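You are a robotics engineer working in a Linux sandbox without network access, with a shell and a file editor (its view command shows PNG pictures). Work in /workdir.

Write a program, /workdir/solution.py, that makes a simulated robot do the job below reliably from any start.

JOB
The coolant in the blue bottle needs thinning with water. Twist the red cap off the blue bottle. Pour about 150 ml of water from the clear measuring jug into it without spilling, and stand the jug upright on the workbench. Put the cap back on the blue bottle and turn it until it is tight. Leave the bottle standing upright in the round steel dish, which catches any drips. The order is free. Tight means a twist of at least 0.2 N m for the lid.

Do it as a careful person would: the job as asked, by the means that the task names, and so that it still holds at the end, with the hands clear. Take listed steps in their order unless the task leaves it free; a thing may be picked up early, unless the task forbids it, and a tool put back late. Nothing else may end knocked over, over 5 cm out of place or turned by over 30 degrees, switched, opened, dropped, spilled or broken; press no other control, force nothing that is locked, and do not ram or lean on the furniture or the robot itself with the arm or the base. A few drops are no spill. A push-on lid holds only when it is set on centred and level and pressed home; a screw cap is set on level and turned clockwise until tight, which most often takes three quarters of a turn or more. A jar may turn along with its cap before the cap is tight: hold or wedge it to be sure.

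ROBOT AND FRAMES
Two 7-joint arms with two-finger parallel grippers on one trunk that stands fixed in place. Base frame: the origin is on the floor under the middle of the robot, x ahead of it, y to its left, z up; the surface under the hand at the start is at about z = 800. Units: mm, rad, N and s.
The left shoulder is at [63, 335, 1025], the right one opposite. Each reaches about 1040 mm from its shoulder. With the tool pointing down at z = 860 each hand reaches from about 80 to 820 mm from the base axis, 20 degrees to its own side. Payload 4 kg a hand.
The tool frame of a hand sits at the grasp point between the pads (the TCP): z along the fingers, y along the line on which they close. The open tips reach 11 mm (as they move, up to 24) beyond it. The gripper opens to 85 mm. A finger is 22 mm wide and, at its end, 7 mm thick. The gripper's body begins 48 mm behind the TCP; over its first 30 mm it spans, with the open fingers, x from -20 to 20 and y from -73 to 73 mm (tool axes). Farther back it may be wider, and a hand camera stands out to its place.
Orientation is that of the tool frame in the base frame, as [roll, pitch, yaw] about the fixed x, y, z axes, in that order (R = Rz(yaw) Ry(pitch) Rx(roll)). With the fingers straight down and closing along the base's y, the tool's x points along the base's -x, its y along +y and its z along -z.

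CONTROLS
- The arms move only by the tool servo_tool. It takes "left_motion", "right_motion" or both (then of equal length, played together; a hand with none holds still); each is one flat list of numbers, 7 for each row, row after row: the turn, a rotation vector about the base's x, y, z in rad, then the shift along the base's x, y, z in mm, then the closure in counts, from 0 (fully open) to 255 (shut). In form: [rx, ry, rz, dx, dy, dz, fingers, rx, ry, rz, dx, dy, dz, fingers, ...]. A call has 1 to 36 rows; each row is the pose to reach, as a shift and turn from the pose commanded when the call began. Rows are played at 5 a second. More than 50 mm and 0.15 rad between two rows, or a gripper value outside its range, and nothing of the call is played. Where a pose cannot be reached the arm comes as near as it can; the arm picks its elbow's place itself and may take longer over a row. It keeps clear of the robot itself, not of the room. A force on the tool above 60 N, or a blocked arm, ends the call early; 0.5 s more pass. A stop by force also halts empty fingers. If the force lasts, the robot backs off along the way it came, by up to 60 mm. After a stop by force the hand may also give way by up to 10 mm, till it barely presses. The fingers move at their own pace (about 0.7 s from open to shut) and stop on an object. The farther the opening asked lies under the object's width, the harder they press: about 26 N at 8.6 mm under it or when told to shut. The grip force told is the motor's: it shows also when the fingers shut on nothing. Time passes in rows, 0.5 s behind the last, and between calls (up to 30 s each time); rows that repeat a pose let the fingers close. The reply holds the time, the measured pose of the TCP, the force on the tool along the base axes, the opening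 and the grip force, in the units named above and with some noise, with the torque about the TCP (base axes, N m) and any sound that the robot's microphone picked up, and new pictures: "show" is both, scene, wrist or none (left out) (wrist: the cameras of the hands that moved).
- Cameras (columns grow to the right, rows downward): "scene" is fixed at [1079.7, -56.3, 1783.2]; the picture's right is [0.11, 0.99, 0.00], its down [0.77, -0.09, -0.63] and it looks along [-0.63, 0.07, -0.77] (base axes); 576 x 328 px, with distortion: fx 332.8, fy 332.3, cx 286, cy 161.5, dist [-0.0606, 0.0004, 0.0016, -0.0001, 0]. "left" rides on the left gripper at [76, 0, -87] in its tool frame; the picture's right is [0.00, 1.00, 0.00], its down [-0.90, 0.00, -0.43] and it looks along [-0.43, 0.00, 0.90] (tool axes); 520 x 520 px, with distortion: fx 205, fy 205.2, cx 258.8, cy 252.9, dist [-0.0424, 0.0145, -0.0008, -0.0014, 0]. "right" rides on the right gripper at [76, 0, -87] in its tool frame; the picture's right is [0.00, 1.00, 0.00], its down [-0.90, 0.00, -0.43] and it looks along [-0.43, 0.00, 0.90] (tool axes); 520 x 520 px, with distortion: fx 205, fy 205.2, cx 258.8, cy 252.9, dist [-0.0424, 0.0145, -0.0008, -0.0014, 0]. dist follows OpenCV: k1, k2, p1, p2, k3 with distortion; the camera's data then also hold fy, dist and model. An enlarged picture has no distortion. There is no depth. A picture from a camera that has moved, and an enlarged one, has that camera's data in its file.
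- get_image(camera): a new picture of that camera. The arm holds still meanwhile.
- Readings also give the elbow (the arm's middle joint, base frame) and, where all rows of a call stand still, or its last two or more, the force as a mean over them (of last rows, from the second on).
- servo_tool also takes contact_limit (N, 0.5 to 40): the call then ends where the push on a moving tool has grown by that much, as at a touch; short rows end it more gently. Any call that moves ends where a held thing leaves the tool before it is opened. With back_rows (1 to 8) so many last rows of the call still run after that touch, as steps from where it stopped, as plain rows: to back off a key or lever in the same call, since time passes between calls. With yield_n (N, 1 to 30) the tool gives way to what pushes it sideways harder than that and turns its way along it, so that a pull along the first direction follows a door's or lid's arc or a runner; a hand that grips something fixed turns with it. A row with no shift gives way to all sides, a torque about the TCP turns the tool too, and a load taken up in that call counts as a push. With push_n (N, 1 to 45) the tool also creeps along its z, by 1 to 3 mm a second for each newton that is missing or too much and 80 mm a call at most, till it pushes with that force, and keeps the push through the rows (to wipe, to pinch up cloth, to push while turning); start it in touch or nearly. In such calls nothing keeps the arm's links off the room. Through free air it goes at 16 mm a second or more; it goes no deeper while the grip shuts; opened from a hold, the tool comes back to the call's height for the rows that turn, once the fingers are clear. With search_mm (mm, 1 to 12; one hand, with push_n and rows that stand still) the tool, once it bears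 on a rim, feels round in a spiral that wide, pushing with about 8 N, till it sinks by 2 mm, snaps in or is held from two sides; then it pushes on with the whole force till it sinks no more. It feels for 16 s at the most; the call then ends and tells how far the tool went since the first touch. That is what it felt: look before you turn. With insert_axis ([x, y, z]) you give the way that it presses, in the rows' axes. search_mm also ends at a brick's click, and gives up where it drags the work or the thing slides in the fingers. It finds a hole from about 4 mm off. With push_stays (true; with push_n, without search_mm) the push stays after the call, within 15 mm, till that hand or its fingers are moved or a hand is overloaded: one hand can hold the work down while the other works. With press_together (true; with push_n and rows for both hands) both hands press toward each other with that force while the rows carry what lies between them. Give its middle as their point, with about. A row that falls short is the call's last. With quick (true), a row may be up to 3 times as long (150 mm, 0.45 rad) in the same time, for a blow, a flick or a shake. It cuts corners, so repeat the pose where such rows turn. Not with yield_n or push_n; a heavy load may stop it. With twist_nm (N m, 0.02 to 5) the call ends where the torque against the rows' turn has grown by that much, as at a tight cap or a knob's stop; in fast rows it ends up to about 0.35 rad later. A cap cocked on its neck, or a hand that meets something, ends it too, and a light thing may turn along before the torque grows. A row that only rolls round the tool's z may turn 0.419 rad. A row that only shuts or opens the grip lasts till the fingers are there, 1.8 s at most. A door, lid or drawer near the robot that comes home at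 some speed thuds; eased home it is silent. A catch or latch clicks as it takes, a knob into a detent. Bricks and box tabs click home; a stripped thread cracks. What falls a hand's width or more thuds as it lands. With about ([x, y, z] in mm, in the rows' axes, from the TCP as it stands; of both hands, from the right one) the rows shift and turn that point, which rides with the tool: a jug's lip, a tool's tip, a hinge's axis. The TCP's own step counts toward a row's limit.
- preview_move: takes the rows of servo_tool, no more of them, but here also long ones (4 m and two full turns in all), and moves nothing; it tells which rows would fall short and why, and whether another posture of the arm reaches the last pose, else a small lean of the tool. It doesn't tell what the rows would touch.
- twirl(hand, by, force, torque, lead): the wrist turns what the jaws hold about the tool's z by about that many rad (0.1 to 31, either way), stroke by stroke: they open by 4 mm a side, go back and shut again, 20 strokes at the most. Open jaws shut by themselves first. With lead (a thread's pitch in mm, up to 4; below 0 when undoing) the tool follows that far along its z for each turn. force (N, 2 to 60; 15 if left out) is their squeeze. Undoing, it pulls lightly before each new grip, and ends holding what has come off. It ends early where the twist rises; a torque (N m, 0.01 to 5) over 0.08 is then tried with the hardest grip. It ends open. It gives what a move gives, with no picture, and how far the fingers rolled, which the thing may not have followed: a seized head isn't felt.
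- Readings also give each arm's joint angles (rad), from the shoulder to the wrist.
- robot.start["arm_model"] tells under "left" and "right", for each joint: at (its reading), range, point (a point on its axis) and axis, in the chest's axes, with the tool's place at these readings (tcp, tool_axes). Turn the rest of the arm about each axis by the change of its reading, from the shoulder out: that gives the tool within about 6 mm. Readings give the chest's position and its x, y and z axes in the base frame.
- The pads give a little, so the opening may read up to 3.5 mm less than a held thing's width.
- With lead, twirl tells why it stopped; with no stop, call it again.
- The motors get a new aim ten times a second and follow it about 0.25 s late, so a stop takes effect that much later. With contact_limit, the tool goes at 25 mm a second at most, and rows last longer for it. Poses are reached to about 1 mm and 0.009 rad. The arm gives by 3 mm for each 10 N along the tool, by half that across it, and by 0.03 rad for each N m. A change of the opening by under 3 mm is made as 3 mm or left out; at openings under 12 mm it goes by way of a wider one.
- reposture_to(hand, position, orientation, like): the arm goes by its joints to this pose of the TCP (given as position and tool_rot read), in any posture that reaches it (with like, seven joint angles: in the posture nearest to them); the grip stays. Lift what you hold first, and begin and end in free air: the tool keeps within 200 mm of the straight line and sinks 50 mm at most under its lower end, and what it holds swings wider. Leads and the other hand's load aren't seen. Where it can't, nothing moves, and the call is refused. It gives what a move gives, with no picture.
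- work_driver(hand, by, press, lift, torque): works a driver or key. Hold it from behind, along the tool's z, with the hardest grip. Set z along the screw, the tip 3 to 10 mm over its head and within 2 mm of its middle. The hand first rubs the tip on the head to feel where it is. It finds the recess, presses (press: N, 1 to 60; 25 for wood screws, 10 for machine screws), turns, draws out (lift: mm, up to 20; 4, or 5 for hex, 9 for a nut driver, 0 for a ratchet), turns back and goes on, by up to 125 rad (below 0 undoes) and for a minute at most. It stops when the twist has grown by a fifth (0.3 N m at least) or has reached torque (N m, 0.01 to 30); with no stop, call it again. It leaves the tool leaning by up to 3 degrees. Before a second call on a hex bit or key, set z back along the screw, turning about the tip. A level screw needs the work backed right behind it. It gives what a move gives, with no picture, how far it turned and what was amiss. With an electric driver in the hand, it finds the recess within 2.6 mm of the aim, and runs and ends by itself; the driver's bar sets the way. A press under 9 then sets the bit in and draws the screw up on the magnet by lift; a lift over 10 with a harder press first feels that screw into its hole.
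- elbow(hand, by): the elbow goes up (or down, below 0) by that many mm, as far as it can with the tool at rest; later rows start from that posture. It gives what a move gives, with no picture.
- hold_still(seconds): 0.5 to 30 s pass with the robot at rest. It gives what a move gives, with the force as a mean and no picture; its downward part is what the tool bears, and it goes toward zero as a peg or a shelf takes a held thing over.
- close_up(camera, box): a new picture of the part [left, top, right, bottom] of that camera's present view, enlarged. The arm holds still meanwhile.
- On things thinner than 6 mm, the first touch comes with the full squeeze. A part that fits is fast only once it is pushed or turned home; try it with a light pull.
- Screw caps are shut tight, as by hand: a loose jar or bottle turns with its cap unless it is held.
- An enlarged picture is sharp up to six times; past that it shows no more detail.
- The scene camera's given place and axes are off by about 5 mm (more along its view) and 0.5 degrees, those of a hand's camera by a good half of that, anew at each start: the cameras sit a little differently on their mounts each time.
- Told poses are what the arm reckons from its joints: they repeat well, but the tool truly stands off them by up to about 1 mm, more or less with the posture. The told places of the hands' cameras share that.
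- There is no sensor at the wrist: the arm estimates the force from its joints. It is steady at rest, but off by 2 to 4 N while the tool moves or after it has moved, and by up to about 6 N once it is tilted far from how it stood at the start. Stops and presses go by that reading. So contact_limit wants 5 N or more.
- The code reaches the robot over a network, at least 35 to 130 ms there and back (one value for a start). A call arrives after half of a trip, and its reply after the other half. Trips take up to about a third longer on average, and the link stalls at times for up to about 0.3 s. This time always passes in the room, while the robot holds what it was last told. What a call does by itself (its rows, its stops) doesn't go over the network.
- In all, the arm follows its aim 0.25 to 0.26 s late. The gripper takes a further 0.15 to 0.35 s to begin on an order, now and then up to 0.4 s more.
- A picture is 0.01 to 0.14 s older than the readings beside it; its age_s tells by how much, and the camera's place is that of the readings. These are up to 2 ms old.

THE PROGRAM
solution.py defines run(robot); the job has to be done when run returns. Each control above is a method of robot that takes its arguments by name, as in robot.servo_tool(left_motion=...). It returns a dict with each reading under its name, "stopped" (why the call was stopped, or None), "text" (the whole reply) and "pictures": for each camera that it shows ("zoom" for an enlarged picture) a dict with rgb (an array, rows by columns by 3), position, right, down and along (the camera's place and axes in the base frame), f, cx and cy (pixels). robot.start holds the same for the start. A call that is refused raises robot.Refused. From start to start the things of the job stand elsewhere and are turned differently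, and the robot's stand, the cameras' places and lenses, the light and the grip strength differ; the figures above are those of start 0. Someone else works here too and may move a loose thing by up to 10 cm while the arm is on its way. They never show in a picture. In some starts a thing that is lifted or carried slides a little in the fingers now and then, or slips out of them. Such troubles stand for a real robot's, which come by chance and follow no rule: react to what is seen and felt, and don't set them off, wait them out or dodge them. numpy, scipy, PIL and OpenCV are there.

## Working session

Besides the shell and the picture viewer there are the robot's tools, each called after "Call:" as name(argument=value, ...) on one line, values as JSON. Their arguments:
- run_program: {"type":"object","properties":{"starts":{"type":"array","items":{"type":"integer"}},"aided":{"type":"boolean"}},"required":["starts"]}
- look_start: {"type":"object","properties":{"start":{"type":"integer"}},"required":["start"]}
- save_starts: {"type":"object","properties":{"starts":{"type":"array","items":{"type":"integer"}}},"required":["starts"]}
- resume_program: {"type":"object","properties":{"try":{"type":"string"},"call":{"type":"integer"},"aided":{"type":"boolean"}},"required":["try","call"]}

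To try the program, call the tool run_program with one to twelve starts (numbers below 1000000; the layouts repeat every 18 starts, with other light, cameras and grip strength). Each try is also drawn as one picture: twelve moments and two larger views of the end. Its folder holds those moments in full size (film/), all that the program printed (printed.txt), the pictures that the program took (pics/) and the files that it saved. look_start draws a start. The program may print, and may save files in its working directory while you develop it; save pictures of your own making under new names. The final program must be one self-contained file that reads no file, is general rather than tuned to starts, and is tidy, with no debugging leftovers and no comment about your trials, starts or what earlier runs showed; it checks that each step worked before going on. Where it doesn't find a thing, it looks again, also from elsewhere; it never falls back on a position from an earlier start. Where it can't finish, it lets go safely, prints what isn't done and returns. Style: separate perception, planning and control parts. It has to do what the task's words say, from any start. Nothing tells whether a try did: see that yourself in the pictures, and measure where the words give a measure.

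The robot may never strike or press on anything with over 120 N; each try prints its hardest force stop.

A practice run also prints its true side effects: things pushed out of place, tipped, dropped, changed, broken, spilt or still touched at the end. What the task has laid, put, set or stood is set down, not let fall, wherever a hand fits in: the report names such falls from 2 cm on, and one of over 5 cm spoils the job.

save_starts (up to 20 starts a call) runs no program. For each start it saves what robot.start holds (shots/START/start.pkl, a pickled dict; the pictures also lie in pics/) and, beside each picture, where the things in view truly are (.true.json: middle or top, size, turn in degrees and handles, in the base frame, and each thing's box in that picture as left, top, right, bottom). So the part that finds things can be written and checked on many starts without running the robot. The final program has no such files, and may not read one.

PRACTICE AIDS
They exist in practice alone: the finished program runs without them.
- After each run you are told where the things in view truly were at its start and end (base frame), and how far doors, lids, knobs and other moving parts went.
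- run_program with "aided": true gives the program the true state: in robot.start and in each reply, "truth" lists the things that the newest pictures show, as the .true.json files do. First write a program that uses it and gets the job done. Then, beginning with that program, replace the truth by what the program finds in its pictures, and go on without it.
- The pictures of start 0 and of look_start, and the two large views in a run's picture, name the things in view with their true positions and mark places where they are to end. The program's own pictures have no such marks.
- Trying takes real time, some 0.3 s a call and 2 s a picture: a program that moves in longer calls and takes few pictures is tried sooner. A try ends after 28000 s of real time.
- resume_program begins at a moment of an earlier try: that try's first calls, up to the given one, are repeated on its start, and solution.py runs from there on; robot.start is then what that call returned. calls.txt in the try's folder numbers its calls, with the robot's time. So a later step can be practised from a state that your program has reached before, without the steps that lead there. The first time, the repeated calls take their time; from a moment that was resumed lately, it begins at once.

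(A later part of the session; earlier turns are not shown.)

Call:
run_program(starts=[2002,2003,2004,2005,2006,2007,2008,2009,2010,2011,2012,2013])

```text
start 2002: the program ran to its end; ended at 477 s after 198 calls; force stops 0; side effects: none; picture: runs/038_start2002/film.png
truly, at the start (base frame, mm): coolant bottle middle [543.0, -156.0, 911.0], turned 24.0 degrees; measuring jug middle [567.0, -311.0, 872.0], turned -180.0 degrees; workbench top [832.0, 277.0, 800.0], turned -90.0 degrees; steel parts dish middle [807.0, -175.0, 821.0], turned -170.0 degrees; lid middle [543.0, -156.0, 1015.0], turned 24.0 degrees
truly, at the end (base frame, mm): coolant bottle middle [807.0, -175.0, 925.0], turned 83.0 degrees; measuring jug middle [564.0, -310.0, 872.0], turned -179.0 degrees; workbench top [832.0, 277.0, 800.0], turned -90.0 degrees; steel parts dish middle [807.0, -175.0, 821.0], turned -170.0 degrees; lid middle [807.0, -175.0, 1029.0], turned -90.0 degrees; new pump inlet nut middle [811.0, 43.0, 937.0], turned to -0.0 degrees (shut 0.0, open 360.0); new pump soap barb middle [903.0, -34.0, 880.0], slid to 0.0 (shut 0.0, open 0.0); extension bar middle [702.0, 50.0, 807.0], turned 2.0 degrees; new pump middle [900.0, 50.0, 876.0], turned 110.0 degrees; pliers middle [723.0, -362.0, 808.0], turned -82.0 degrees; funnel middle [1020.0, -180.0, 862.0], turned -60.0 degrees; spanner middle [725.0, 280.0, 804.0], turned -86.0 degrees; socket middle [819.0, 172.0, 813.0], turned -55.0 degrees; socket middle [815.0, 208.0, 813.0], turned -75.0 degrees; lid middle [1185.0, -205.0, 1015.0], turned -80.0 degrees; socket middle [819.0, 244.0, 813.0], turned -95.0 degrees
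truly, parts that move: new pump inlet nut turns from 0 (shut) to 360 (open) degrees: -0 at the start, -0 to -0 on the way, -0 at the end; new pump soap barb slides from 0 (shut) to 0 (open) mm: 0 at the start, 0 to 0 on the way, 0 at the end
The jug has slid in the fingers.
Poured about 152 ml.
The job is done.

start 2003: the program ran to its end; ended at 403 s after 165 calls; force stops 0; side effects: none; picture: runs/038_start2003/film.png
truly, at the start (base frame, mm): coolant bottle middle [495.0, -260.0, 911.0], turned -25.0 degrees; measuring jug middle [460.0, -428.0, 872.0], turned -46.0 degrees; workbench top [783.0, 226.0, 800.0], turned -90.0 degrees; steel parts dish middle [725.0, -220.0, 821.0], turned -90.0 degrees; lid middle [495.0, -260.0, 1015.0], turned -25.0 degrees
truly, at the end (base frame, mm): coolant bottle middle [723.0, -220.0, 925.0], turned -96.0 degrees; measuring jug middle [461.0, -426.0, 872.0], turned -47.0 degrees; workbench top [783.0, 226.0, 800.0], turned -90.0 degrees; steel parts dish middle [725.0, -220.0, 821.0], turned -90.0 degrees; lid middle [723.0, -220.0, 1029.0], turned 132.0 degrees; new pump inlet nut middle [761.0, -7.0, 937.0], turned to -0.0 degrees (shut 0.0, open 360.0); new pump soap barb middle [853.0, -85.0, 880.0], slid to 0.0 (shut 0.0, open 0.0); spanner middle [675.0, 230.0, 804.0], turned -86.0 degrees; pliers middle [672.0, -412.0, 808.0], turned -82.0 degrees; new pump middle [850.0, 0.0, 876.0], turned 110.0 degrees; extension bar middle [652.0, 0.0, 807.0], turned 2.0 degrees; socket middle [765.0, 158.0, 813.0], turned -75.0 degrees; socket middle [769.0, 194.0, 813.0], turned -95.0 degrees; socket middle [765.0, 230.0, 813.0], turned -115.0 degrees; funnel middle [970.0, -230.0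, 862.0], turned -60.0 degrees; socket middle [769.0, 122.0, 813.0], turned -55.0 degrees
truly, parts that move: new pump inlet nut turns from 0 (shut) to 360 (open) degrees: -0 at the start, -0 to -0 on the way, -0 at the end; new pump soap barb slides from 0 (shut) to 0 (open) mm: 0 at the start, 0 to 0 on the way, 0 at the end
Poured about 139 ml.
The job is done.

start 2004: the program ran to its end; ended at 375 s after 162 calls; force stops 0; side effects: none; picture: runs/038_start2004/film.png
truly, at the start (base frame, mm): coolant bottle middle [494.0, -90.0, 911.0], turned 3.0 degrees; measuring jug middle [482.0, -302.0, 872.0], turned 60.0 degrees; workbench top [833.0, 326.0, 800.0], turned -90.0 degrees; steel parts dish middle [775.0, -120.0, 821.0], turned -90.0 degrees; lid middle [494.0, -90.0, 1015.0], turned 3.0 degrees
truly, at the end (base frame, mm): coolant bottle middle [775.0, -120.0, 925.0], turned 84.0 degrees; measuring jug middle [479.0, -303.0, 872.0], turned 67.0 degrees; workbench top [833.0, 326.0, 800.0], turned -90.0 degrees; steel parts dish middle [775.0, -120.0, 821.0], turned -90.0 degrees; lid middle [775.0, -120.0, 1029.0], turned -94.0 degrees; new pump inlet nut middle [811.0, 93.0, 937.0], turned to -0.0 degrees (shut 0.0, open 360.0); new pump soap barb middle [903.0, 15.0, 880.0], slid to 0.0 (shut 0.0, open 0.0); extension bar middle [702.0, 100.0, 807.0], turned 2.0 degrees; pliers middle [723.0, -312.0, 808.0], turned -82.0 degrees; new pump middle [900.0, 100.0, 876.0], turned 110.0 degrees; spanner middle [725.0, 330.0, 804.0], turned -86.0 degrees; funnel middle [1020.0, -130.0, 862.0], turned -60.0 degrees; socket middle [819.0, 222.0, 813.0], turned -55.0 degrees; socket middle [815.0, 258.0, 813.0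], turned -75.0 degrees; socket middle [819.0, 294.0, 813.0], turned -95.0 degrees; socket middle [815.0, 330.0, 813.0], turned -115.0 degrees
truly, parts that move: new pump inlet nut turns from 0 (shut) to 360 (open) degrees: -0 at the start, -0 to -0 on the way, -0 at the end; new pump soap barb slides from 0 (shut) to 0 (open) mm: 0 at the start, 0 to 0 on the way, 0 at the end
Poured about 164 ml.
The job is done.

start 2005: the program ran to its end; ended at 395 s after 164 calls; force stops 0; side effects: none; picture: runs/038_start2005/film.png
truly, at the start (base frame, mm): coolant bottle middle [387.0, -112.0, 911.0], turned -40.0 degrees; measuring jug middle [416.0, -331.0, 872.0], turned -173.0 degrees; workbench top [733.0, 326.0, 800.0], turned -90.0 degrees; steel parts dish middle [675.0, -120.0, 821.0], turned -90.0 degrees; lid middle [387.0, -112.0, 1015.0], turned -40.0 degrees
truly, at the end (base frame, mm): coolant bottle middle [672.0, -118.0, 925.0], turned -95.0 degrees; measuring jug middle [418.0, -329.0, 872.0], turned -173.0 degrees; workbench top [733.0, 326.0, 800.0], turned -90.0 degrees; steel parts dish middle [675.0, -120.0, 821.0], turned -90.0 degrees; lid middle [672.0, -118.0, 1029.0], turned 153.0 degrees; new pump inlet nut middle [711.0, 93.0, 937.0], turned to -0.0 degrees (shut 0.0, open 360.0); extension bar middle [602.0, 100.0, 807.0], turned 2.0 degrees; new pump soap barb middle [803.0, 15.0, 880.0], slid to 0.0 (shut 0.0, open 0.0); spanner middle [625.0, 330.0, 804.0], turned -86.0 degrees; pliers middle [623.0, -312.0, 808.0], turned -82.0 degrees; socket middle [719.0, 222.0, 813.0], turned -55.0 degrees; socket middle [715.0, 258.0, 813.0], turned -75.0 degrees; new pump middle [800.0, 100.0, 876.0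], turned 110.0 degrees; socket middle [719.0, 294.0, 813.0], turned -95.0 degrees; socket middle [715.0, 330.0, 813.0], turned -115.0 degrees; funnel middle [920.0, -130.0, 862.0], turned -60.0 degrees
truly, parts that move: new pump inlet nut turns from 0 (shut) to 360 (open) degrees: -0 at the start, -0 to -0 on the way, -0 at the end; new pump soap barb slides from 0 (shut) to 0 (open) mm: 0 at the start, 0 to 0 on the way, 0 at the end
Poured about 161 ml.
The job is done.

start 2006: the program ran to its end; ended at 368 s after 160 calls; force stops 0; side effects: none; picture: runs/038_start2006/film.png
truly, at the start (base frame, mm): coolant bottle middle [480.0, -99.0, 911.0], turned -137.0 degrees; measuring jug middle [503.0, -381.0, 872.0], turned 2.0 degrees; workbench top [833.0, 276.0, 800.0], turned -90.0 degrees; steel parts dish middle [709.0, -171.0, 821.0], turned 0.0 degrees; lid middle [480.0, -99.0, 1015.0], turned -137.0 degrees
truly, at the end (base frame, mm): coolant bottle middle [708.0, -171.0, 925.0], turned -97.0 degrees; measuring jug middle [504.0, -380.0, 872.0], turned 1.0 degrees; workbench top [833.0, 276.0, 800.0], turned -90.0 degrees; steel parts dish middle [709.0, -171.0, 821.0], turned 0.0 degrees; lid middle [708.0, -171.0, 1029.0], turned 85.0 degrees; new pump inlet nut middle [811.0, 43.0, 937.0], turned to -0.0 degrees (shut 0.0, open 360.0); new pump soap barb middle [903.0, -35.0, 880.0], slid to 0.0 (shut 0.0, open 0.0); pliers middle [722.0, -362.0, 808.0], turned -82.0 degrees; extension bar middle [702.0, 50.0, 807.0], turned 2.0 degrees; spanner middle [725.0, 280.0, 804.0], turned -86.0 degrees; new pump middle [900.0, 50.0, 876.0], turned 110.0 degrees; socket middle [815.0, 208.0, 813.0], turned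 -75.0 degrees; socket middle [819.0, 172.0, 813.0], turned -55.0 degrees; socket middle [819.0, 244.0, 813.0], turned -95.0 degrees; socket middle [815.0, 280.0, 813.0], turned -115.0 degrees; funnel middle [1020.0, -180.0, 862.0], turned -60.0 degrees
truly, parts that move: new pump inlet nut turns from 0 (shut) to 360 (open) degrees: -0 at the start, -0 to -0 on the way, -0 at the end; new pump soap barb slides from 0 (shut) to 0 (open) mm: 0 at the start, 0 to 0 on the way, 0 at the end
Poured about 144 ml.
The job is done.

start 2007: the program ran to its end; ended at 394 s after 169 calls; force stops 0; side effects: none; picture: runs/038_start2007/film.png
truly, at the start (base frame, mm): coolant bottle middle [429.0, -159.0, 911.0], turned -118.0 degrees; measuring jug middle [390.0, -370.0, 872.0], turned -25.0 degrees; workbench top [733.0, 226.0, 800.0], turned -90.0 degrees; steel parts dish middle [675.0, -220.0, 821.0], turned -90.0 degrees; lid middle [429.0, -159.0, 1015.0], turned -118.0 degrees
truly, at the end (base frame, mm): coolant bottle middle [676.0, -219.0, 925.0], turned -94.0 degrees; measuring jug middle [390.0, -370.0, 872.0], turned -25.0 degrees; workbench top [733.0, 226.0, 800.0], turned -90.0 degrees; steel parts dish middle [675.0, -220.0, 821.0], turned -90.0 degrees; lid middle [676.0, -219.0, 1029.0], turned 137.0 degrees; new pump inlet nut middle [711.0, -7.0, 937.0], turned to -0.0 degrees (shut 0.0, open 360.0); spanner middle [625.0, 230.0, 804.0], turned -86.0 degrees; new pump soap barb middle [803.0, -85.0, 880.0], slid to 0.0 (shut 0.0, open 0.0); extension bar middle [602.0, 0.0, 807.0], turned 2.0 degrees; socket middle [715.0, 158.0, 813.0], turned -75.0 degrees; socket middle [719.0, 194.0, 813.0], turned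 -95.0 degrees; socket middle [715.0, 230.0, 813.0], turned -115.0 degrees; pliers middle [622.0, -412.0, 808.0], turned -82.0 degrees; new pump middle [800.0, 0.0, 876.0], turned 110.0 degrees; socket middle [719.0, 122.0, 813.0], turned -55.0 degrees; funnel middle [920.0, -230.0, 862.0], turned -60.0 degrees
truly, parts that move: new pump inlet nut turns from 0 (shut) to 360 (open) degrees: -0 at the start, -0 to -0 on the way, -0 at the end; right washer wheel turns from 0 (shut) to 360 (open) degrees: 0 at the start, 0 to 0 on the way, 0 at the end; new pump soap barb slides from 0 (shut) to 0 (open) mm: 0 at the start, 0 to 0 on the way, 0 at the end
Poured about 151 ml.
The job is done.

start 2008: the program ran to its end; ended at 378 s after 163 calls; force stops 0; side effects: none; picture: runs/038_start2008/film.png
truly, at the start (base frame, mm): coolant bottle middle [383.0, -97.0, 911.0], turned -73.0 degrees; measuring jug middle [447.0, -437.0, 872.0], turned -16.0 degrees; workbench top [733.0, 226.0, 800.0], turned -90.0 degrees; steel parts dish middle [675.0, -220.0, 821.0], turned -90.0 degrees; lid middle [383.0, -97.0, 1015.0], turned -73.0 degrees
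truly, at the end (base frame, mm): coolant bottle middle [674.0, -221.0, 925.0], turned -95.0 degrees; measuring jug middle [447.0, -436.0, 872.0], turned -17.0 degrees; workbench top [733.0, 226.0, 800.0], turned -90.0 degrees; steel parts dish middle [675.0, -220.0, 821.0], turned -90.0 degrees; lid middle [674.0, -221.0, 1029.0], turned 135.0 degrees; new pump inlet nut middle [711.0, -7.0, 937.0], turned to -0.0 degrees (shut 0.0, open 360.0); new pump soap barb middle [803.0, -85.0, 880.0], slid to 0.0 (shut 0.0, open 0.0); spanner middle [625.0, 230.0, 804.0], turned -86.0 degrees; extension bar middle [602.0, 0.0, 807.0], turned 2.0 degrees; pliers middle [622.0, -412.0, 808.0], turned -82.0 degrees; socket middle [715.0, 158.0, 813.0], turned -75.0 degrees; socket middle [719.0, 194.0, 813.0], turned -95.0 degrees; new pump middle [800.0, 0.0, 876.0], turned 110.0 degrees; socket middle [715.0, 230.0, 813.0], turned -115.0 degrees; socket middle [719.0, 122.0, 813.0], turned -55.0 degrees; funnel middle [920.0, -230.0, 862.0], turned -60.0 degrees
truly, parts that move: new pump inlet nut turns from 0 (shut) to 360 (open) degrees: -0 at the start, -0 to -0 on the way, -0 at the end; right washer wheel turns from 0 (shut) to 360 (open) degrees: 0 at the start, 0 to 0 on the way, 0 at the end; new pump soap barb slides from 0 (shut) to 0 (open) mm: 0 at the start, 0 to 0 on the way, 0 at the end
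Poured about 153 ml.
The job is done.

start 2009: the program ran to its end; ended at 368 s after 158 calls; force stops 0; side effects: none; picture: runs/038_start2009/film.png
truly, at the start (base frame, mm): coolant bottle middle [412.0, 47.0, 911.0], turned 35.0 degrees; measuring jug middle [440.0, -214.0, 872.0], turned -84.0 degrees; workbench top [733.0, 226.0, 800.0], turned -90.0 degrees; steel parts dish middle [675.0, -220.0, 821.0], turned -90.0 degrees; lid middle [412.0, 47.0, 1015.0], turned 35.0 degrees
truly, at the end (base frame, mm): coolant bottle middle [672.0, -219.0, 925.0], turned 85.0 degrees; measuring jug middle [440.0, -213.0, 872.0], turned -84.0 degrees; workbench top [733.0, 226.0, 800.0], turned -90.0 degrees; steel parts dish middle [675.0, -220.0, 821.0], turned -90.0 degrees; lid middle [672.0, -219.0, 1029.0], turned -56.0 degrees; new pump inlet nut middle [711.0, -7.0, 937.0], turned to -0.0 degrees (shut 0.0, open 360.0); new pump soap barb middle [803.0, -85.0, 880.0], slid to 0.0 (shut 0.0, open 0.0); spanner middle [625.0, 230.0, 804.0], turned -86.0 degrees; pliers middle [622.0, -412.0, 808.0], turned -82.0 degrees; new pump middle [800.0, 0.0, 876.0], turned 110.0 degrees; socket middle [715.0, 230.0, 813.0], turned -115.0 degrees; socket middle [719.0, 194.0, 813.0], turned -95.0 degrees; socket middle [715.0, 158.0, 813.0], turned -75.0 degrees; socket middle [719.0, 122.0, 813.0], turned -55.0 degrees; extension bar middle [602.0, 0.0, 807.0], turned 2.0 degrees; funnel middle [920.0, -230.0, 862.0], turned -60.0 degrees
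truly, parts that move: new pump inlet nut turns from 0 (shut) to 360 (open) degrees: -0 at the start, -0 to -0 on the way, -0 at the end; right washer wheel turns from 0 (shut) to 360 (open) degrees: 0 at the start, 0 to 0 on the way, 0 at the end; new pump soap barb slides from 0 (shut) to 0 (open) mm: 0 at the start, 0 to 0 on the way, 0 at the end
Poured about 151 ml.
The job is done.

start 2010: the program ran to its end; ended at 364 s after 159 calls; force stops 0; side effects: none; picture: runs/038_start2010/film.png
truly, at the start (base frame, mm): coolant bottle middle [433.0, -13.0, 911.0], turned 70.0 degrees; measuring jug middle [479.0, -304.0, 872.0], turned -119.0 degrees; workbench top [783.0, 276.0, 800.0], turned -90.0 degrees; steel parts dish middle [725.0, -170.0, 821.0], turned -90.0 degrees; lid middle [433.0, -13.0, 1015.0], turned 70.0 degrees
truly, at the end (base frame, mm): coolant bottle middle [723.0, -169.0, 925.0], turned 83.0 degrees; measuring jug middle [480.0, -303.0, 872.0], turned -118.0 degrees; workbench top [783.0, 276.0, 800.0], turned -90.0 degrees; steel parts dish middle [725.0, -170.0, 821.0], turned -90.0 degrees; lid middle [723.0, -169.0, 1029.0], turned -97.0 degrees; new pump inlet nut middle [761.0, 43.0, 937.0], turned to -0.0 degrees (shut 0.0, open 360.0); new pump soap barb middle [853.0, -35.0, 880.0], slid to 0.0 (shut 0.0, open 0.0); extension bar middle [652.0, 50.0, 807.0], turned 2.0 degrees; spanner middle [675.0, 280.0, 804.0], turned -86.0 degrees; pliers middle [672.0, -362.0, 808.0], turned -82.0 degrees; new pump middle [850.0, 50.0, 876.0], turned 110.0 degrees; socket middle [765.0, 208.0, 813.0], turned -75.0 degrees; funnel middle [970.0, -180.0, 862.0], turned -60.0 degrees; socket middle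 [769.0, 172.0, 813.0], turned -55.0 degrees; socket middle [769.0, 244.0, 813.0], turned -95.0 degrees; socket middle [765.0, 280.0, 813.0], turned -115.0 degrees
truly, parts that move: new pump inlet nut turns from 0 (shut) to 360 (open) degrees: -0 at the start, -0 to -0 on the way, -0 at the end; new pump soap barb slides from 0 (shut) to 0 (open) mm: 0 at the start, 0 to 0 on the way, 0 at the end
Poured about 148 ml.
The job is done.

start 2011: the program ran to its end; ended at 422 s after 190 calls; force stops 0; side effects: none; picture: runs/038_start2011/film.png
truly, at the start (base frame, mm): coolant bottle middle [579.0, 118.0, 911.0], turned 176.0 degrees; measuring jug middle [522.0, -243.0, 872.0], turned 27.0 degrees; workbench top [833.0, 276.0, 800.0], turned -90.0 degrees; steel parts dish middle [803.0, -174.0, 821.0], turned -172.0 degrees; lid middle [579.0, 118.0, 1015.0], turned 176.0 degrees
truly, at the end (base frame, mm): coolant bottle middle [802.0, -174.0, 925.0], turned -96.0 degrees; measuring jug middle [525.0, -240.0, 872.0], turned 32.0 degrees; workbench top [833.0, 276.0, 800.0], turned -90.0 degrees; steel parts dish middle [803.0, -174.0, 821.0], turned -172.0 degrees; lid middle [802.0, -174.0, 1029.0], turned 84.0 degrees; new pump inlet nut middle [811.0, 43.0, 937.0], turned to -0.0 degrees (shut 0.0, open 360.0); new pump soap barb middle [903.0, -35.0, 880.0], slid to 0.0 (shut 0.0, open 0.0); new pump middle [900.0, 50.0, 876.0], turned 110.0 degrees; pliers middle [722.0, -362.0, 808.0], turned -82.0 degrees; spanner middle [725.0, 280.0, 804.0], turned -86.0 degrees; extension bar middle [702.0, 50.0, 807.0], turned 2.0 degrees; funnel middle [1020.0, -180.0, 862.0], turned -60.0 degrees; socket middle [815.0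, 208.0, 813.0], turned -75.0 degrees; socket middle [819.0, 172.0, 813.0], turned -55.0 degrees; socket middle [819.0, 244.0, 813.0], turned -95.0 degrees; socket middle [815.0, 280.0, 813.0], turned -115.0 degrees
truly, parts that move: new pump inlet nut turns from 0 (shut) to 360 (open) degrees: -0 at the start, -0 to -0 on the way, -0 at the end; new pump soap barb slides from 0 (shut) to 0 (open) mm: 0 at the start, 0 to 0 on the way, 0 at the end
A move ended early: stopped in row 6 (right hand): the held thing left the tool; the commanded pose is now the measured one.
The jug has slid far down in the fingers.
Poured about 159 ml.
The job is done.

start 2012: the program ran to its end; ended at 379 s after 161 calls; force stops 0; side effects: none; picture: runs/038_start2012/film.png
truly, at the start (base frame, mm): coolant bottle middle [488.0, -78.0, 911.0], turned 155.0 degrees; measuring jug middle [485.0, -255.0, 872.0], turned 94.0 degrees; workbench top [733.0, 226.0, 800.0], turned -90.0 degrees; steel parts dish middle [728.0, -230.0, 821.0], turned -5.0 degrees; lid middle [488.0, -78.0, 1015.0], turned 155.0 degrees
truly, at the end (base frame, mm): coolant bottle middle [728.0, -231.0, 925.0], turned 82.0 degrees; measuring jug middle [485.0, -254.0, 872.0], turned 94.0 degrees; workbench top [733.0, 226.0, 800.0], turned -90.0 degrees; steel parts dish middle [728.0, -230.0, 821.0], turned -5.0 degrees; lid middle [728.0, -231.0, 1029.0], turned -68.0 degrees; new pump inlet nut middle [711.0, -7.0, 937.0], turned to -0.0 degrees (shut 0.0, open 360.0); new pump soap barb middle [803.0, -85.0, 880.0], slid to 0.0 (shut 0.0, open 0.0); spanner middle [625.0, 230.0, 804.0], turned -86.0 degrees; new pump middle [800.0, 0.0, 876.0], turned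 110.0 degrees; extension bar middle [602.0, 0.0, 807.0], turned 2.0 degrees; socket middle [715.0, 158.0, 813.0], turned -75.0 degrees; socket middle [719.0, 194.0, 813.0], turned -95.0 degrees; socket middle [715.0, 230.0, 813.0], turned -115.0 degrees; funnel middle [920.0, -230.0, 862.0], turned -60.0 degrees; pliers middle [622.0, -412.0, 808.0], turned -82.0 degrees; socket middle [719.0, 122.0, 813.0], turned -55.0 degrees
truly, parts that move: new pump inlet nut turns from 0 (shut) to 360 (open) degrees: -0 at the start, -0 to -0 on the way, -0 at the end; new pump soap barb slides from 0 (shut) to 0 (open) mm: 0 at the start, 0 to 0 on the way, 0 at the end; right washer wheel turns from 0 (shut) to 360 (open) degrees: 0 at the start, 0 to 0 on the way, 0 at the end
Poured about 147 ml.
The job is done.

start 2013: the program ran to its end; ended at 441 s after 188 calls; force stops 0; side effects: none; picture: runs/038_start2013/film.png
truly, at the start (base frame, mm): coolant bottle middle [449.0, -168.0, 911.0], turned -38.0 degrees; measuring jug middle [472.0, -364.0, 872.0], turned 53.0 degrees; workbench top [733.0, 276.0, 800.0], turned -90.0 degrees; steel parts dish middle [701.0, -160.0, 821.0], turned 177.0 degrees; lid middle [449.0, -168.0, 1015.0], turned -38.0 degrees
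truly, at the end (base frame, mm): coolant bottle middle [699.0, -161.0, 925.0], turned -95.0 degrees; measuring jug middle [475.0, -360.0, 872.0], turned 53.0 degrees; workbench top [733.0, 276.0, 800.0], turned -90.0 degrees; steel parts dish middle [701.0, -160.0, 821.0], turned 177.0 degrees; lid middle [699.0, -161.0, 1029.0], turned 131.0 degrees; new pump inlet nut middle [711.0, 43.0, 937.0], turned to -0.0 degrees (shut 0.0, open 360.0); new pump soap barb middle [803.0, -35.0, 880.0], slid to 0.0 (shut 0.0, open 0.0); extension bar middle [602.0, 50.0, 807.0], turned 2.0 degrees; spanner middle [625.0, 280.0, 804.0], turned -86.0 degrees; new pump middle [800.0, 50.0, 876.0], turned 110.0 degrees; socket middle [715.0, 208.0, 813.0], turned -75.0 degrees; socket middle [719.0, 172.0, 813.0], turned -55.0 degrees; socket middle [719.0, 244.0, 813.0], turned -95.0 degrees; pliers middle [622.0, -362.0, 808.0], turned -82.0 degrees; socket middle [715.0, 280.0, 813.0], turned -115.0 degrees; funnel middle [920.0, -180.0, 862.0], turned -60.0 degrees
truly, parts that move: new pump inlet nut turns from 0 (shut) to 360 (open) degrees: -0 at the start, -0 to -0 on the way, -0 at the end; new pump soap barb slides from 0 (shut) to 0 (open) mm: 0 at the start, 0 to 0 on the way, 0 at the end
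The jug has slid in the fingers.
Poured about 148 ml.
The job is done.
```

Call:
run_program(starts=[2014,2015,2016,2017,2018,2019])

```text
start 2014: the program ran to its end; ended at 390 s after 164 calls; force stops 0; side effects: none; picture: runs/039_start2014/film.png
truly, at the start (base frame, mm): coolant bottle middle [501.0, -92.0, 911.0], turned 24.0 degrees; measuring jug middle [445.0, -378.0, 872.0], turned -99.0 degrees; workbench top [783.0, 226.0, 800.0], turned -90.0 degrees; steel parts dish middle [725.0, -220.0, 821.0], turned -90.0 degrees; lid middle [501.0, -92.0, 1015.0], turned 24.0 degrees
truly, at the end (base frame, mm): coolant bottle middle [724.0, -221.0, 925.0], turned 84.0 degrees; measuring jug middle [445.0, -377.0, 872.0], turned -99.0 degrees; workbench top [783.0, 226.0, 800.0], turned -90.0 degrees; steel parts dish middle [725.0, -220.0, 821.0], turned -90.0 degrees; lid middle [724.0, -221.0, 1029.0], turned -98.0 degrees; new pump inlet nut middle [761.0, -7.0, 937.0], turned to -0.0 degrees (shut 0.0, open 360.0); new pump soap barb middle [853.0, -85.0, 880.0], slid to 0.0 (shut 0.0, open 0.0); spanner middle [675.0, 230.0, 804.0], turned -86.0 degrees; pliers middle [672.0, -412.0, 808.0], turned -82.0 degrees; new pump middle [850.0, 0.0, 876.0], turned 110.0 degrees; extension bar middle [652.0, 0.0, 807.0], turned 2.0 degrees; socket middle [765.0, 158.0, 813.0], turned -75.0 degrees; socket middle [769.0, 194.0, 813.0], turned -95.0 degrees; socket middle [765.0, 230.0, 813.0], turned -115.0 degrees; funnel middle [970.0, -230.0, 862.0], turned -60.0 degrees; socket middle [769.0, 122.0, 813.0], turned -55.0 degrees
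truly, parts that move: new pump inlet nut turns from 0 (shut) to 360 (open) degrees: -0 at the start, -0 to -0 on the way, -0 at the end; new pump soap barb slides from 0 (shut) to 0 (open) mm: 0 at the start, 0 to 0 on the way, 0 at the end
Poured about 157 ml.
The job is done.

start 2015: the program ran to its end; ended at 391 s after 165 calls; force stops 0; side effects: none; picture: runs/039_start2015/film.png
truly, at the start (base frame, mm): coolant bottle middle [546.0, -150.0, 911.0], turned 138.0 degrees; measuring jug middle [484.0, -393.0, 872.0], turned -68.0 degrees; workbench top [782.0, 277.0, 800.0], turned -90.0 degrees; steel parts dish middle [763.0, -167.0, 821.0], turned -97.0 degrees; lid middle [546.0, -150.0, 1015.0], turned 138.0 degrees
truly, at the end (base frame, mm): coolant bottle middle [763.0, -168.0, 925.0], turned 82.0 degrees; measuring jug middle [486.0, -392.0, 872.0], turned -68.0 degrees; workbench top [782.0, 277.0, 800.0], turned -90.0 degrees; steel parts dish middle [763.0, -167.0, 821.0], turned -97.0 degrees; lid middle [763.0, -168.0, 1029.0], turned -114.0 degrees; new pump inlet nut middle [761.0, 43.0, 937.0], turned to -0.0 degrees (shut 0.0, open 360.0); new pump soap barb middle [853.0, -34.0, 880.0], slid to 0.0 (shut 0.0, open 0.0); extension bar middle [652.0, 50.0, 807.0], turned 2.0 degrees; new pump middle [850.0, 50.0, 876.0], turned 110.0 degrees; spanner middle [675.0, 280.0, 804.0], turned -86.0 degrees; pliers middle [673.0, -362.0, 808.0], turned -82.0 degrees; funnel middle [970.0, -180.0, 862.0], turned -60.0 degrees; socket middle [765.0, 208.0, 813.0], turned -75.0 degrees; socket middle [769.0, 172.0, 813.0], turned -55.0 degrees; socket middle [769.0, 244.0, 813.0], turned -95.0 degrees;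 socket middle [765.0, 280.0, 813.0], turned -115.0 degrees
truly, parts that move: new pump inlet nut turns from 0 (shut) to 360 (open) degrees: -0 at the start, -0 to -0 on the way, -0 at the end; new pump soap barb slides from 0 (shut) to 0 (open) mm: 0 at the start, 0 to 0 on the way, 0 at the end
Poured about 146 ml.
The job is done.

start 2016: the program ran to its end; ended at 382 s after 163 calls; force stops 0; side effects: none; picture: runs/039_start2016/film.png
truly, at the start (base frame, mm): coolant bottle middle [523.0, -48.0, 911.0], turned -20.0 degrees; measuring jug middle [412.0, -254.0, 872.0], turned -142.0 degrees; workbench top [733.0, 326.0, 800.0], turned -90.0 degrees; steel parts dish middle [675.0, -120.0, 821.0], turned -90.0 degrees; lid middle [523.0, -48.0, 1015.0], turned -20.0 degrees
truly, at the end (base frame, mm): coolant bottle middle [675.0, -121.0, 925.0], turned -97.0 degrees; measuring jug middle [413.0, -254.0, 872.0], turned -142.0 degrees; workbench top [733.0, 326.0, 800.0], turned -90.0 degrees; steel parts dish middle [675.0, -120.0, 821.0], turned -90.0 degrees; lid middle [675.0, -121.0, 1029.0], turned 121.0 degrees; new pump inlet nut middle [711.0, 93.0, 937.0], turned to -0.0 degrees (shut 0.0, open 360.0); extension bar middle [602.0, 100.0, 807.0], turned 2.0 degrees; new pump soap barb middle [803.0, 15.0, 880.0], slid to 0.0 (shut 0.0, open 0.0); spanner middle [625.0, 330.0, 804.0], turned -86.0 degrees; pliers middle [623.0, -312.0, 808.0], turned -82.0 degrees; socket middle [719.0, 222.0, 813.0], turned -55.0 degrees; socket middle [715.0, 258.0, 813.0], turned -75.0 degrees; new pump middle [800.0, 100.0, 876.0], turned 110.0 degrees; socket middle [719.0, 294.0, 813.0], turned -95.0 degrees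; socket middle [715.0, 330.0, 813.0], turned -115.0 degrees; funnel middle [920.0, -130.0, 862.0], turned -60.0 degrees
truly, parts that move: new pump inlet nut turns from 0 (shut) to 360 (open) degrees: -0 at the start, -0 to -0 on the way, -0 at the end; new pump soap barb slides from 0 (shut) to 0 (open) mm: 0 at the start, 0 to 0 on the way, 0 at the end
Poured about 146 ml.
The job is done.

start 2017: the program ran to its end; ended at 387 s after 162 calls; force stops 0; side effects: none; picture: runs/039_start2017/film.png
truly, at the start (base frame, mm): coolant bottle middle [576.0, 27.0, 911.0], turned 130.0 degrees; measuring jug middle [542.0, -211.0, 872.0], turned 159.0 degrees; workbench top [833.0, 226.0, 800.0], turned -90.0 degrees; steel parts dish middle [775.0, -220.0, 821.0], turned -90.0 degrees; lid middle [576.0, 27.0, 1015.0], turned 130.0 degrees
truly, at the end (base frame, mm): coolant bottle middle [775.0, -220.0, 925.0], turned 83.0 degrees; measuring jug middle [542.0, -211.0, 872.0], turned 159.0 degrees; workbench top [833.0, 226.0, 800.0], turned -90.0 degrees; steel parts dish middle [775.0, -220.0, 821.0], turned -90.0 degrees; lid middle [775.0, -220.0, 1029.0], turned -47.0 degrees; new pump inlet nut middle [811.0, -7.0, 937.0], turned to -0.0 degrees (shut 0.0, open 360.0); new pump soap barb middle [903.0, -85.0, 880.0], slid to 0.0 (shut 0.0, open 0.0); pliers middle [722.0, -412.0, 808.0], turned -82.0 degrees; new pump middle [900.0, 0.0, 876.0], turned 110.0 degrees; spanner middle [725.0, 230.0, 804.0], turned -86.0 degrees; extension bar middle [702.0, 0.0, 807.0], turned 2.0 degrees; funnel middle [1020.0, -230.0, 862.0], turned -60.0 degrees; socket middle [815.0, 230.0, 813.0], turned -115.0 degrees; socket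 middle [815.0, 158.0, 813.0], turned -75.0 degrees; socket middle [819.0, 194.0, 813.0], turned -95.0 degrees; socket middle [819.0, 122.0, 813.0], turned -55.0 degrees
truly, parts that move: new pump inlet nut turns from 0 (shut) to 360 (open) degrees: -0 at the start, -0 to -0 on the way, -0 at the end; new pump soap barb slides from 0 (shut) to 0 (open) mm: 0 at the start, 0 to 0 on the way, 0 at the end
Poured about 155 ml.
The job is done.

start 2018: the program ran to its end; ended at 368 s after 159 calls; force stops 0; side effects: none; picture: runs/039_start2018/film.png
truly, at the start (base frame, mm): coolant bottle middle [417.0, -64.0, 911.0], turned -115.0 degrees; measuring jug middle [482.0, -258.0, 872.0], turned 97.0 degrees; workbench top [783.0, 276.0, 800.0], turned -90.0 degrees; steel parts dish middle [739.0, -172.0, 821.0], turned -85.0 degrees; lid middle [417.0, -64.0, 1015.0], turned -115.0 degrees
truly, at the end (base frame, mm): coolant bottle middle [740.0, -173.0, 925.0], turned -96.0 degrees; measuring jug middle [484.0, -259.0, 872.0], turned 96.0 degrees; workbench top [783.0, 276.0, 800.0], turned -90.0 degrees; steel parts dish middle [739.0, -172.0, 821.0], turned -85.0 degrees; lid middle [740.0, -173.0, 1029.0], turned 84.0 degrees; new pump inlet nut middle [761.0, 43.0, 937.0], turned to -0.0 degrees (shut 0.0, open 360.0); new pump soap barb middle [853.0, -35.0, 880.0], slid to 0.0 (shut 0.0, open 0.0); extension bar middle [652.0, 50.0, 807.0], turned 2.0 degrees; spanner middle [675.0, 280.0, 804.0], turned -86.0 degrees; pliers middle [672.0, -362.0, 808.0], turned -82.0 degrees; new pump middle [850.0, 50.0, 876.0], turned 110.0 degrees; funnel middle [970.0, -180.0, 862.0], turned -60.0 degrees; socket middle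 [765.0, 208.0, 813.0], turned -75.0 degrees; socket middle [769.0, 172.0, 813.0], turned -55.0 degrees; socket middle [769.0, 244.0, 813.0], turned -95.0 degrees; socket middle [765.0, 280.0, 813.0], turned -115.0 degrees
truly, parts that move: new pump inlet nut turns from 0 (shut) to 360 (open) degrees: -0 at the start, -0 to -0 on the way, -0 at the end; new pump soap barb slides from 0 (shut) to 0 (open) mm: 0 at the start, 0 to 0 on the way, 0 at the end
Poured about 152 ml.
The job is done.

start 2019: the program ran to its end; ended at 401 s after 162 calls; force stops 0; side effects: none; picture: runs/039_start2019/film.png
truly, at the start (base frame, mm): coolant bottle middle [547.0, 105.0, 911.0], turned -59.0 degrees; measuring jug middle [575.0, -285.0, 872.0], turned 124.0 degrees; workbench top [833.0, 326.0, 800.0], turned -90.0 degrees; steel parts dish middle [775.0, -120.0, 821.0], turned -90.0 degrees; lid middle [547.0, 105.0, 1015.0], turned -59.0 degrees
truly, at the end (base frame, mm): coolant bottle middle [775.0, -122.0, 925.0], turned -97.0 degrees; measuring jug middle [575.0, -284.0, 872.0], turned 124.0 degrees; workbench top [833.0, 326.0, 800.0], turned -90.0 degrees; steel parts dish middle [775.0, -120.0, 821.0], turned -90.0 degrees; lid middle [775.0, -122.0, 1029.0], turned 83.0 degrees; new pump inlet nut middle [811.0, 93.0, 937.0], turned to -0.0 degrees (shut 0.0, open 360.0); new pump soap barb middle [903.0, 15.0, 880.0], slid to 0.0 (shut 0.0, open 0.0); extension bar middle [702.0, 100.0, 807.0], turned 2.0 degrees; pliers middle [723.0, -312.0, 808.0], turned -82.0 degrees; new pump middle [900.0, 100.0, 876.0], turned 110.0 degrees; spanner middle [725.0, 330.0, 804.0], turned -86.0 degrees; funnel middle [1020.0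, -130.0, 862.0], turned -60.0 degrees; socket middle [819.0, 222.0, 813.0], turned -55.0 degrees; socket middle [815.0, 258.0, 813.0], turned -75.0 degrees; socket middle [819.0, 294.0, 813.0], turned -95.0 degrees; socket middle [815.0, 330.0, 813.0], turned -115.0 degrees
truly, parts that move: new pump inlet nut turns from 0 (shut) to 360 (open) degrees: -0 at the start, -0 to -0 on the way, -0 at the end; new pump soap barb slides from 0 (shut) to 0 (open) mm: 0 at the start, 0 to 0 on the way, 0 at the end
Poured about 151 ml.
The job is done.
```

View /workdir/runs/038_start2011/film.png

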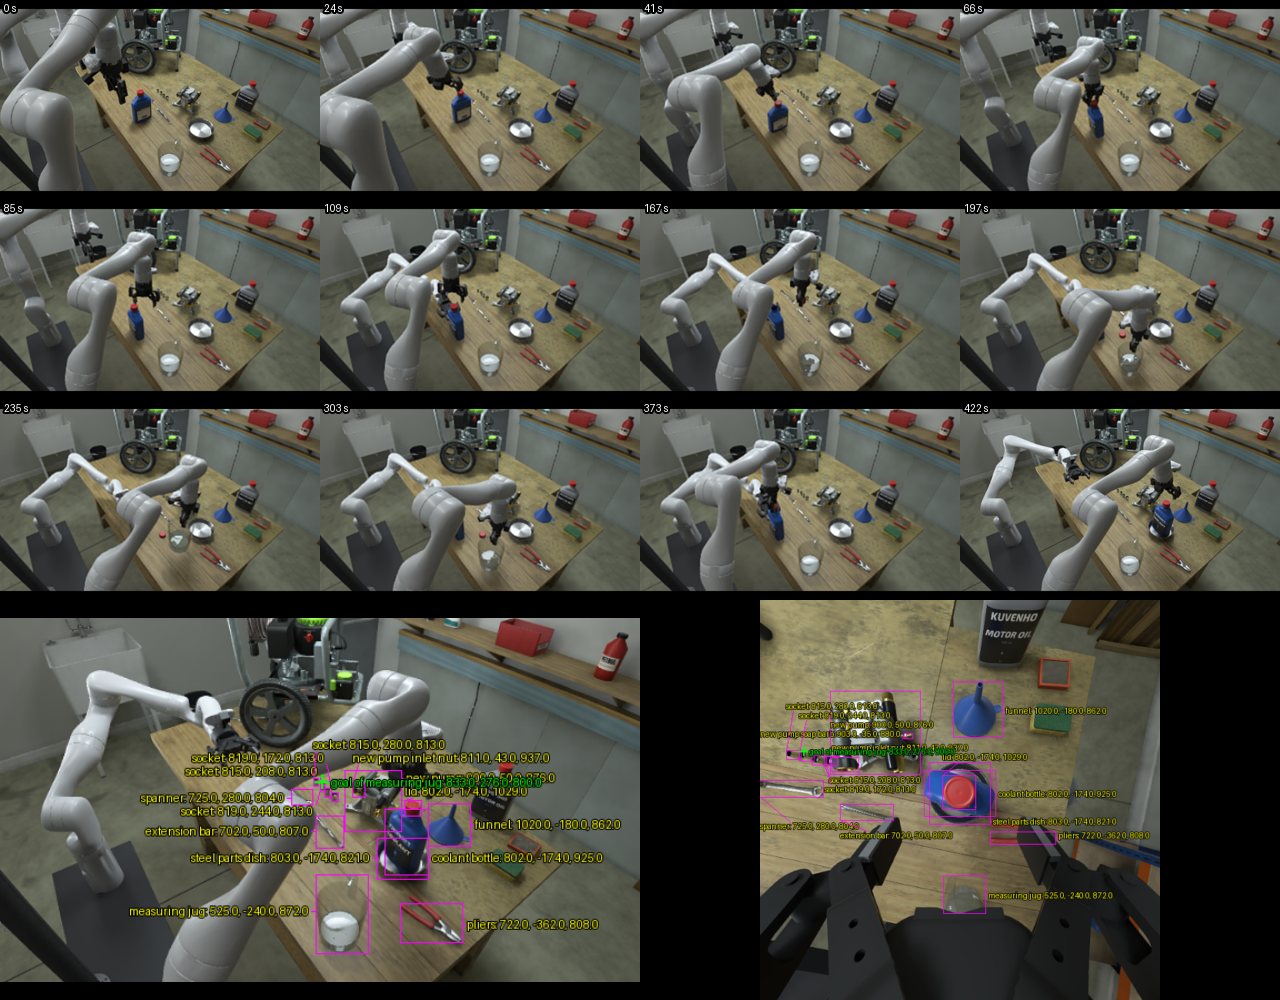

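```bash
cd /workdir && md5sum solution.py runs/03[89]_*/solution.py | awk '{print $1}' | sort | uniq -c; cat runs/03[89]_*/printed.txt | grep Poured | awk '{print $3}' | sort -n | tr '\n' ' '; echo; sed -n 14,42p runs/038_start2011/calls.txt | awk '{printf "%s:%s:%s ", $1,$2,$4}'; echo; python3 - <<'EOF'
import glob
from PIL import Image, ImageDraw
ds=sorted(glob.glob('runs/03[89]_*')); W,H=420,240
M=Image.new('RGB',(W*4,H*5))
for i,d in enumerate(ds):
    im=Image.open(sorted(glob.glob(d+'/film/*.png'))[-1]).convert('RGB').resize((W,H)); ImageDraw.Draw(im).text((4,4),d[-4:],fill='yellow'); M.paste(im,(i%4*W,i//4*H))
M.save('v/ends.png')
EOF
```

```text
     19 ab7379138071abdf1b5df8736fba999a
139 144 146 146 147 148 148 151 151 151 152 152 153 155 157 159 161 164 
14:29.1:servo_tool 15:29.2:close_up 16:30.1:servo_tool 17:32.0:servo_tool 18:34.3:servo_tool 19:35.9:servo_tool 20:39.4:servo_tool 21:40.9:servo_tool 22:43.6:servo_tool 23:44.7:servo_tool 24:46.5:servo_tool 25:46.5:close_up 26:48.5:servo_tool 27:49.5:servo_tool 28:49.5:close_up 29:50.3:servo_tool 30:52.2:servo_tool 31:55.0:servo_tool 32:56.8:servo_tool 33:58.2:servo_tool 34:59.5:servo_tool 35:65.7:servo_tool 36:68.4:servo_tool 37:70.0:servo_tool 38:71.1:servo_tool 39:74.0:servo_tool 40:74.1:close_up 41:74.2:get_image 42:74.3:close_up 
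```

View /workdir/v/ends.png

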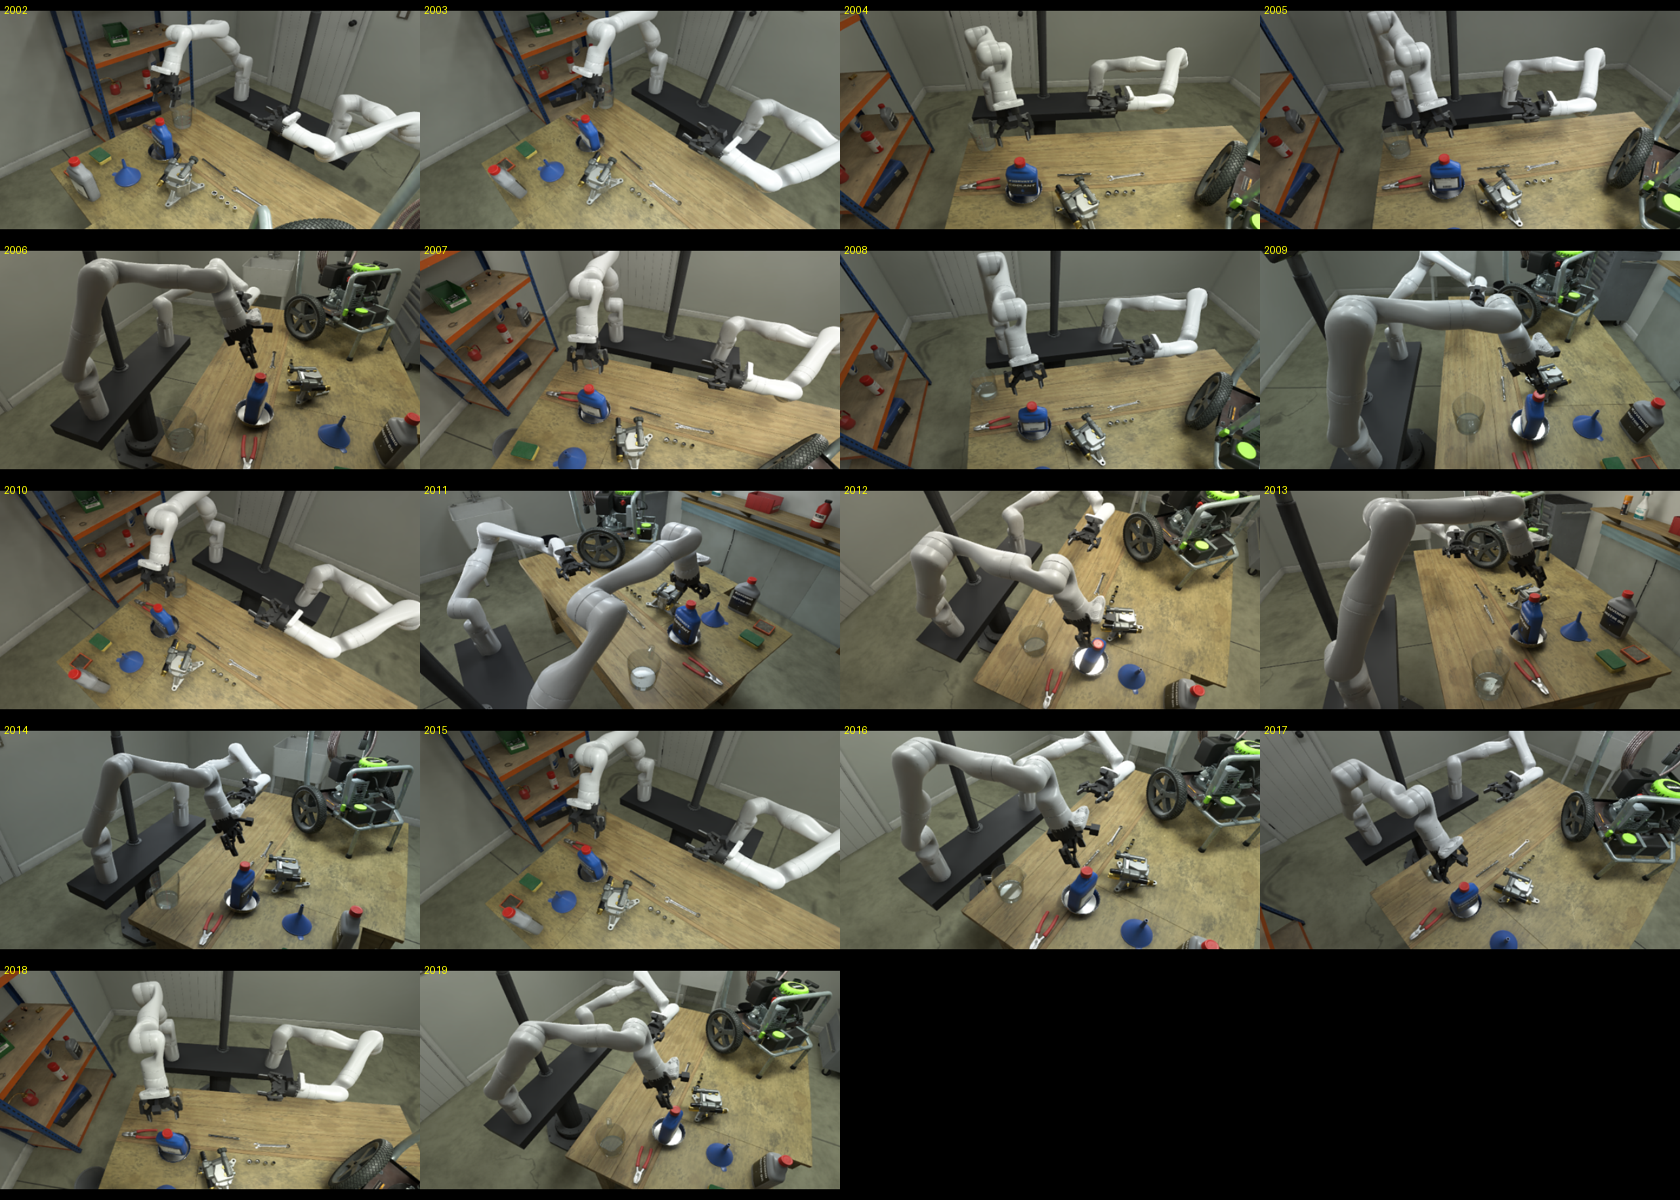

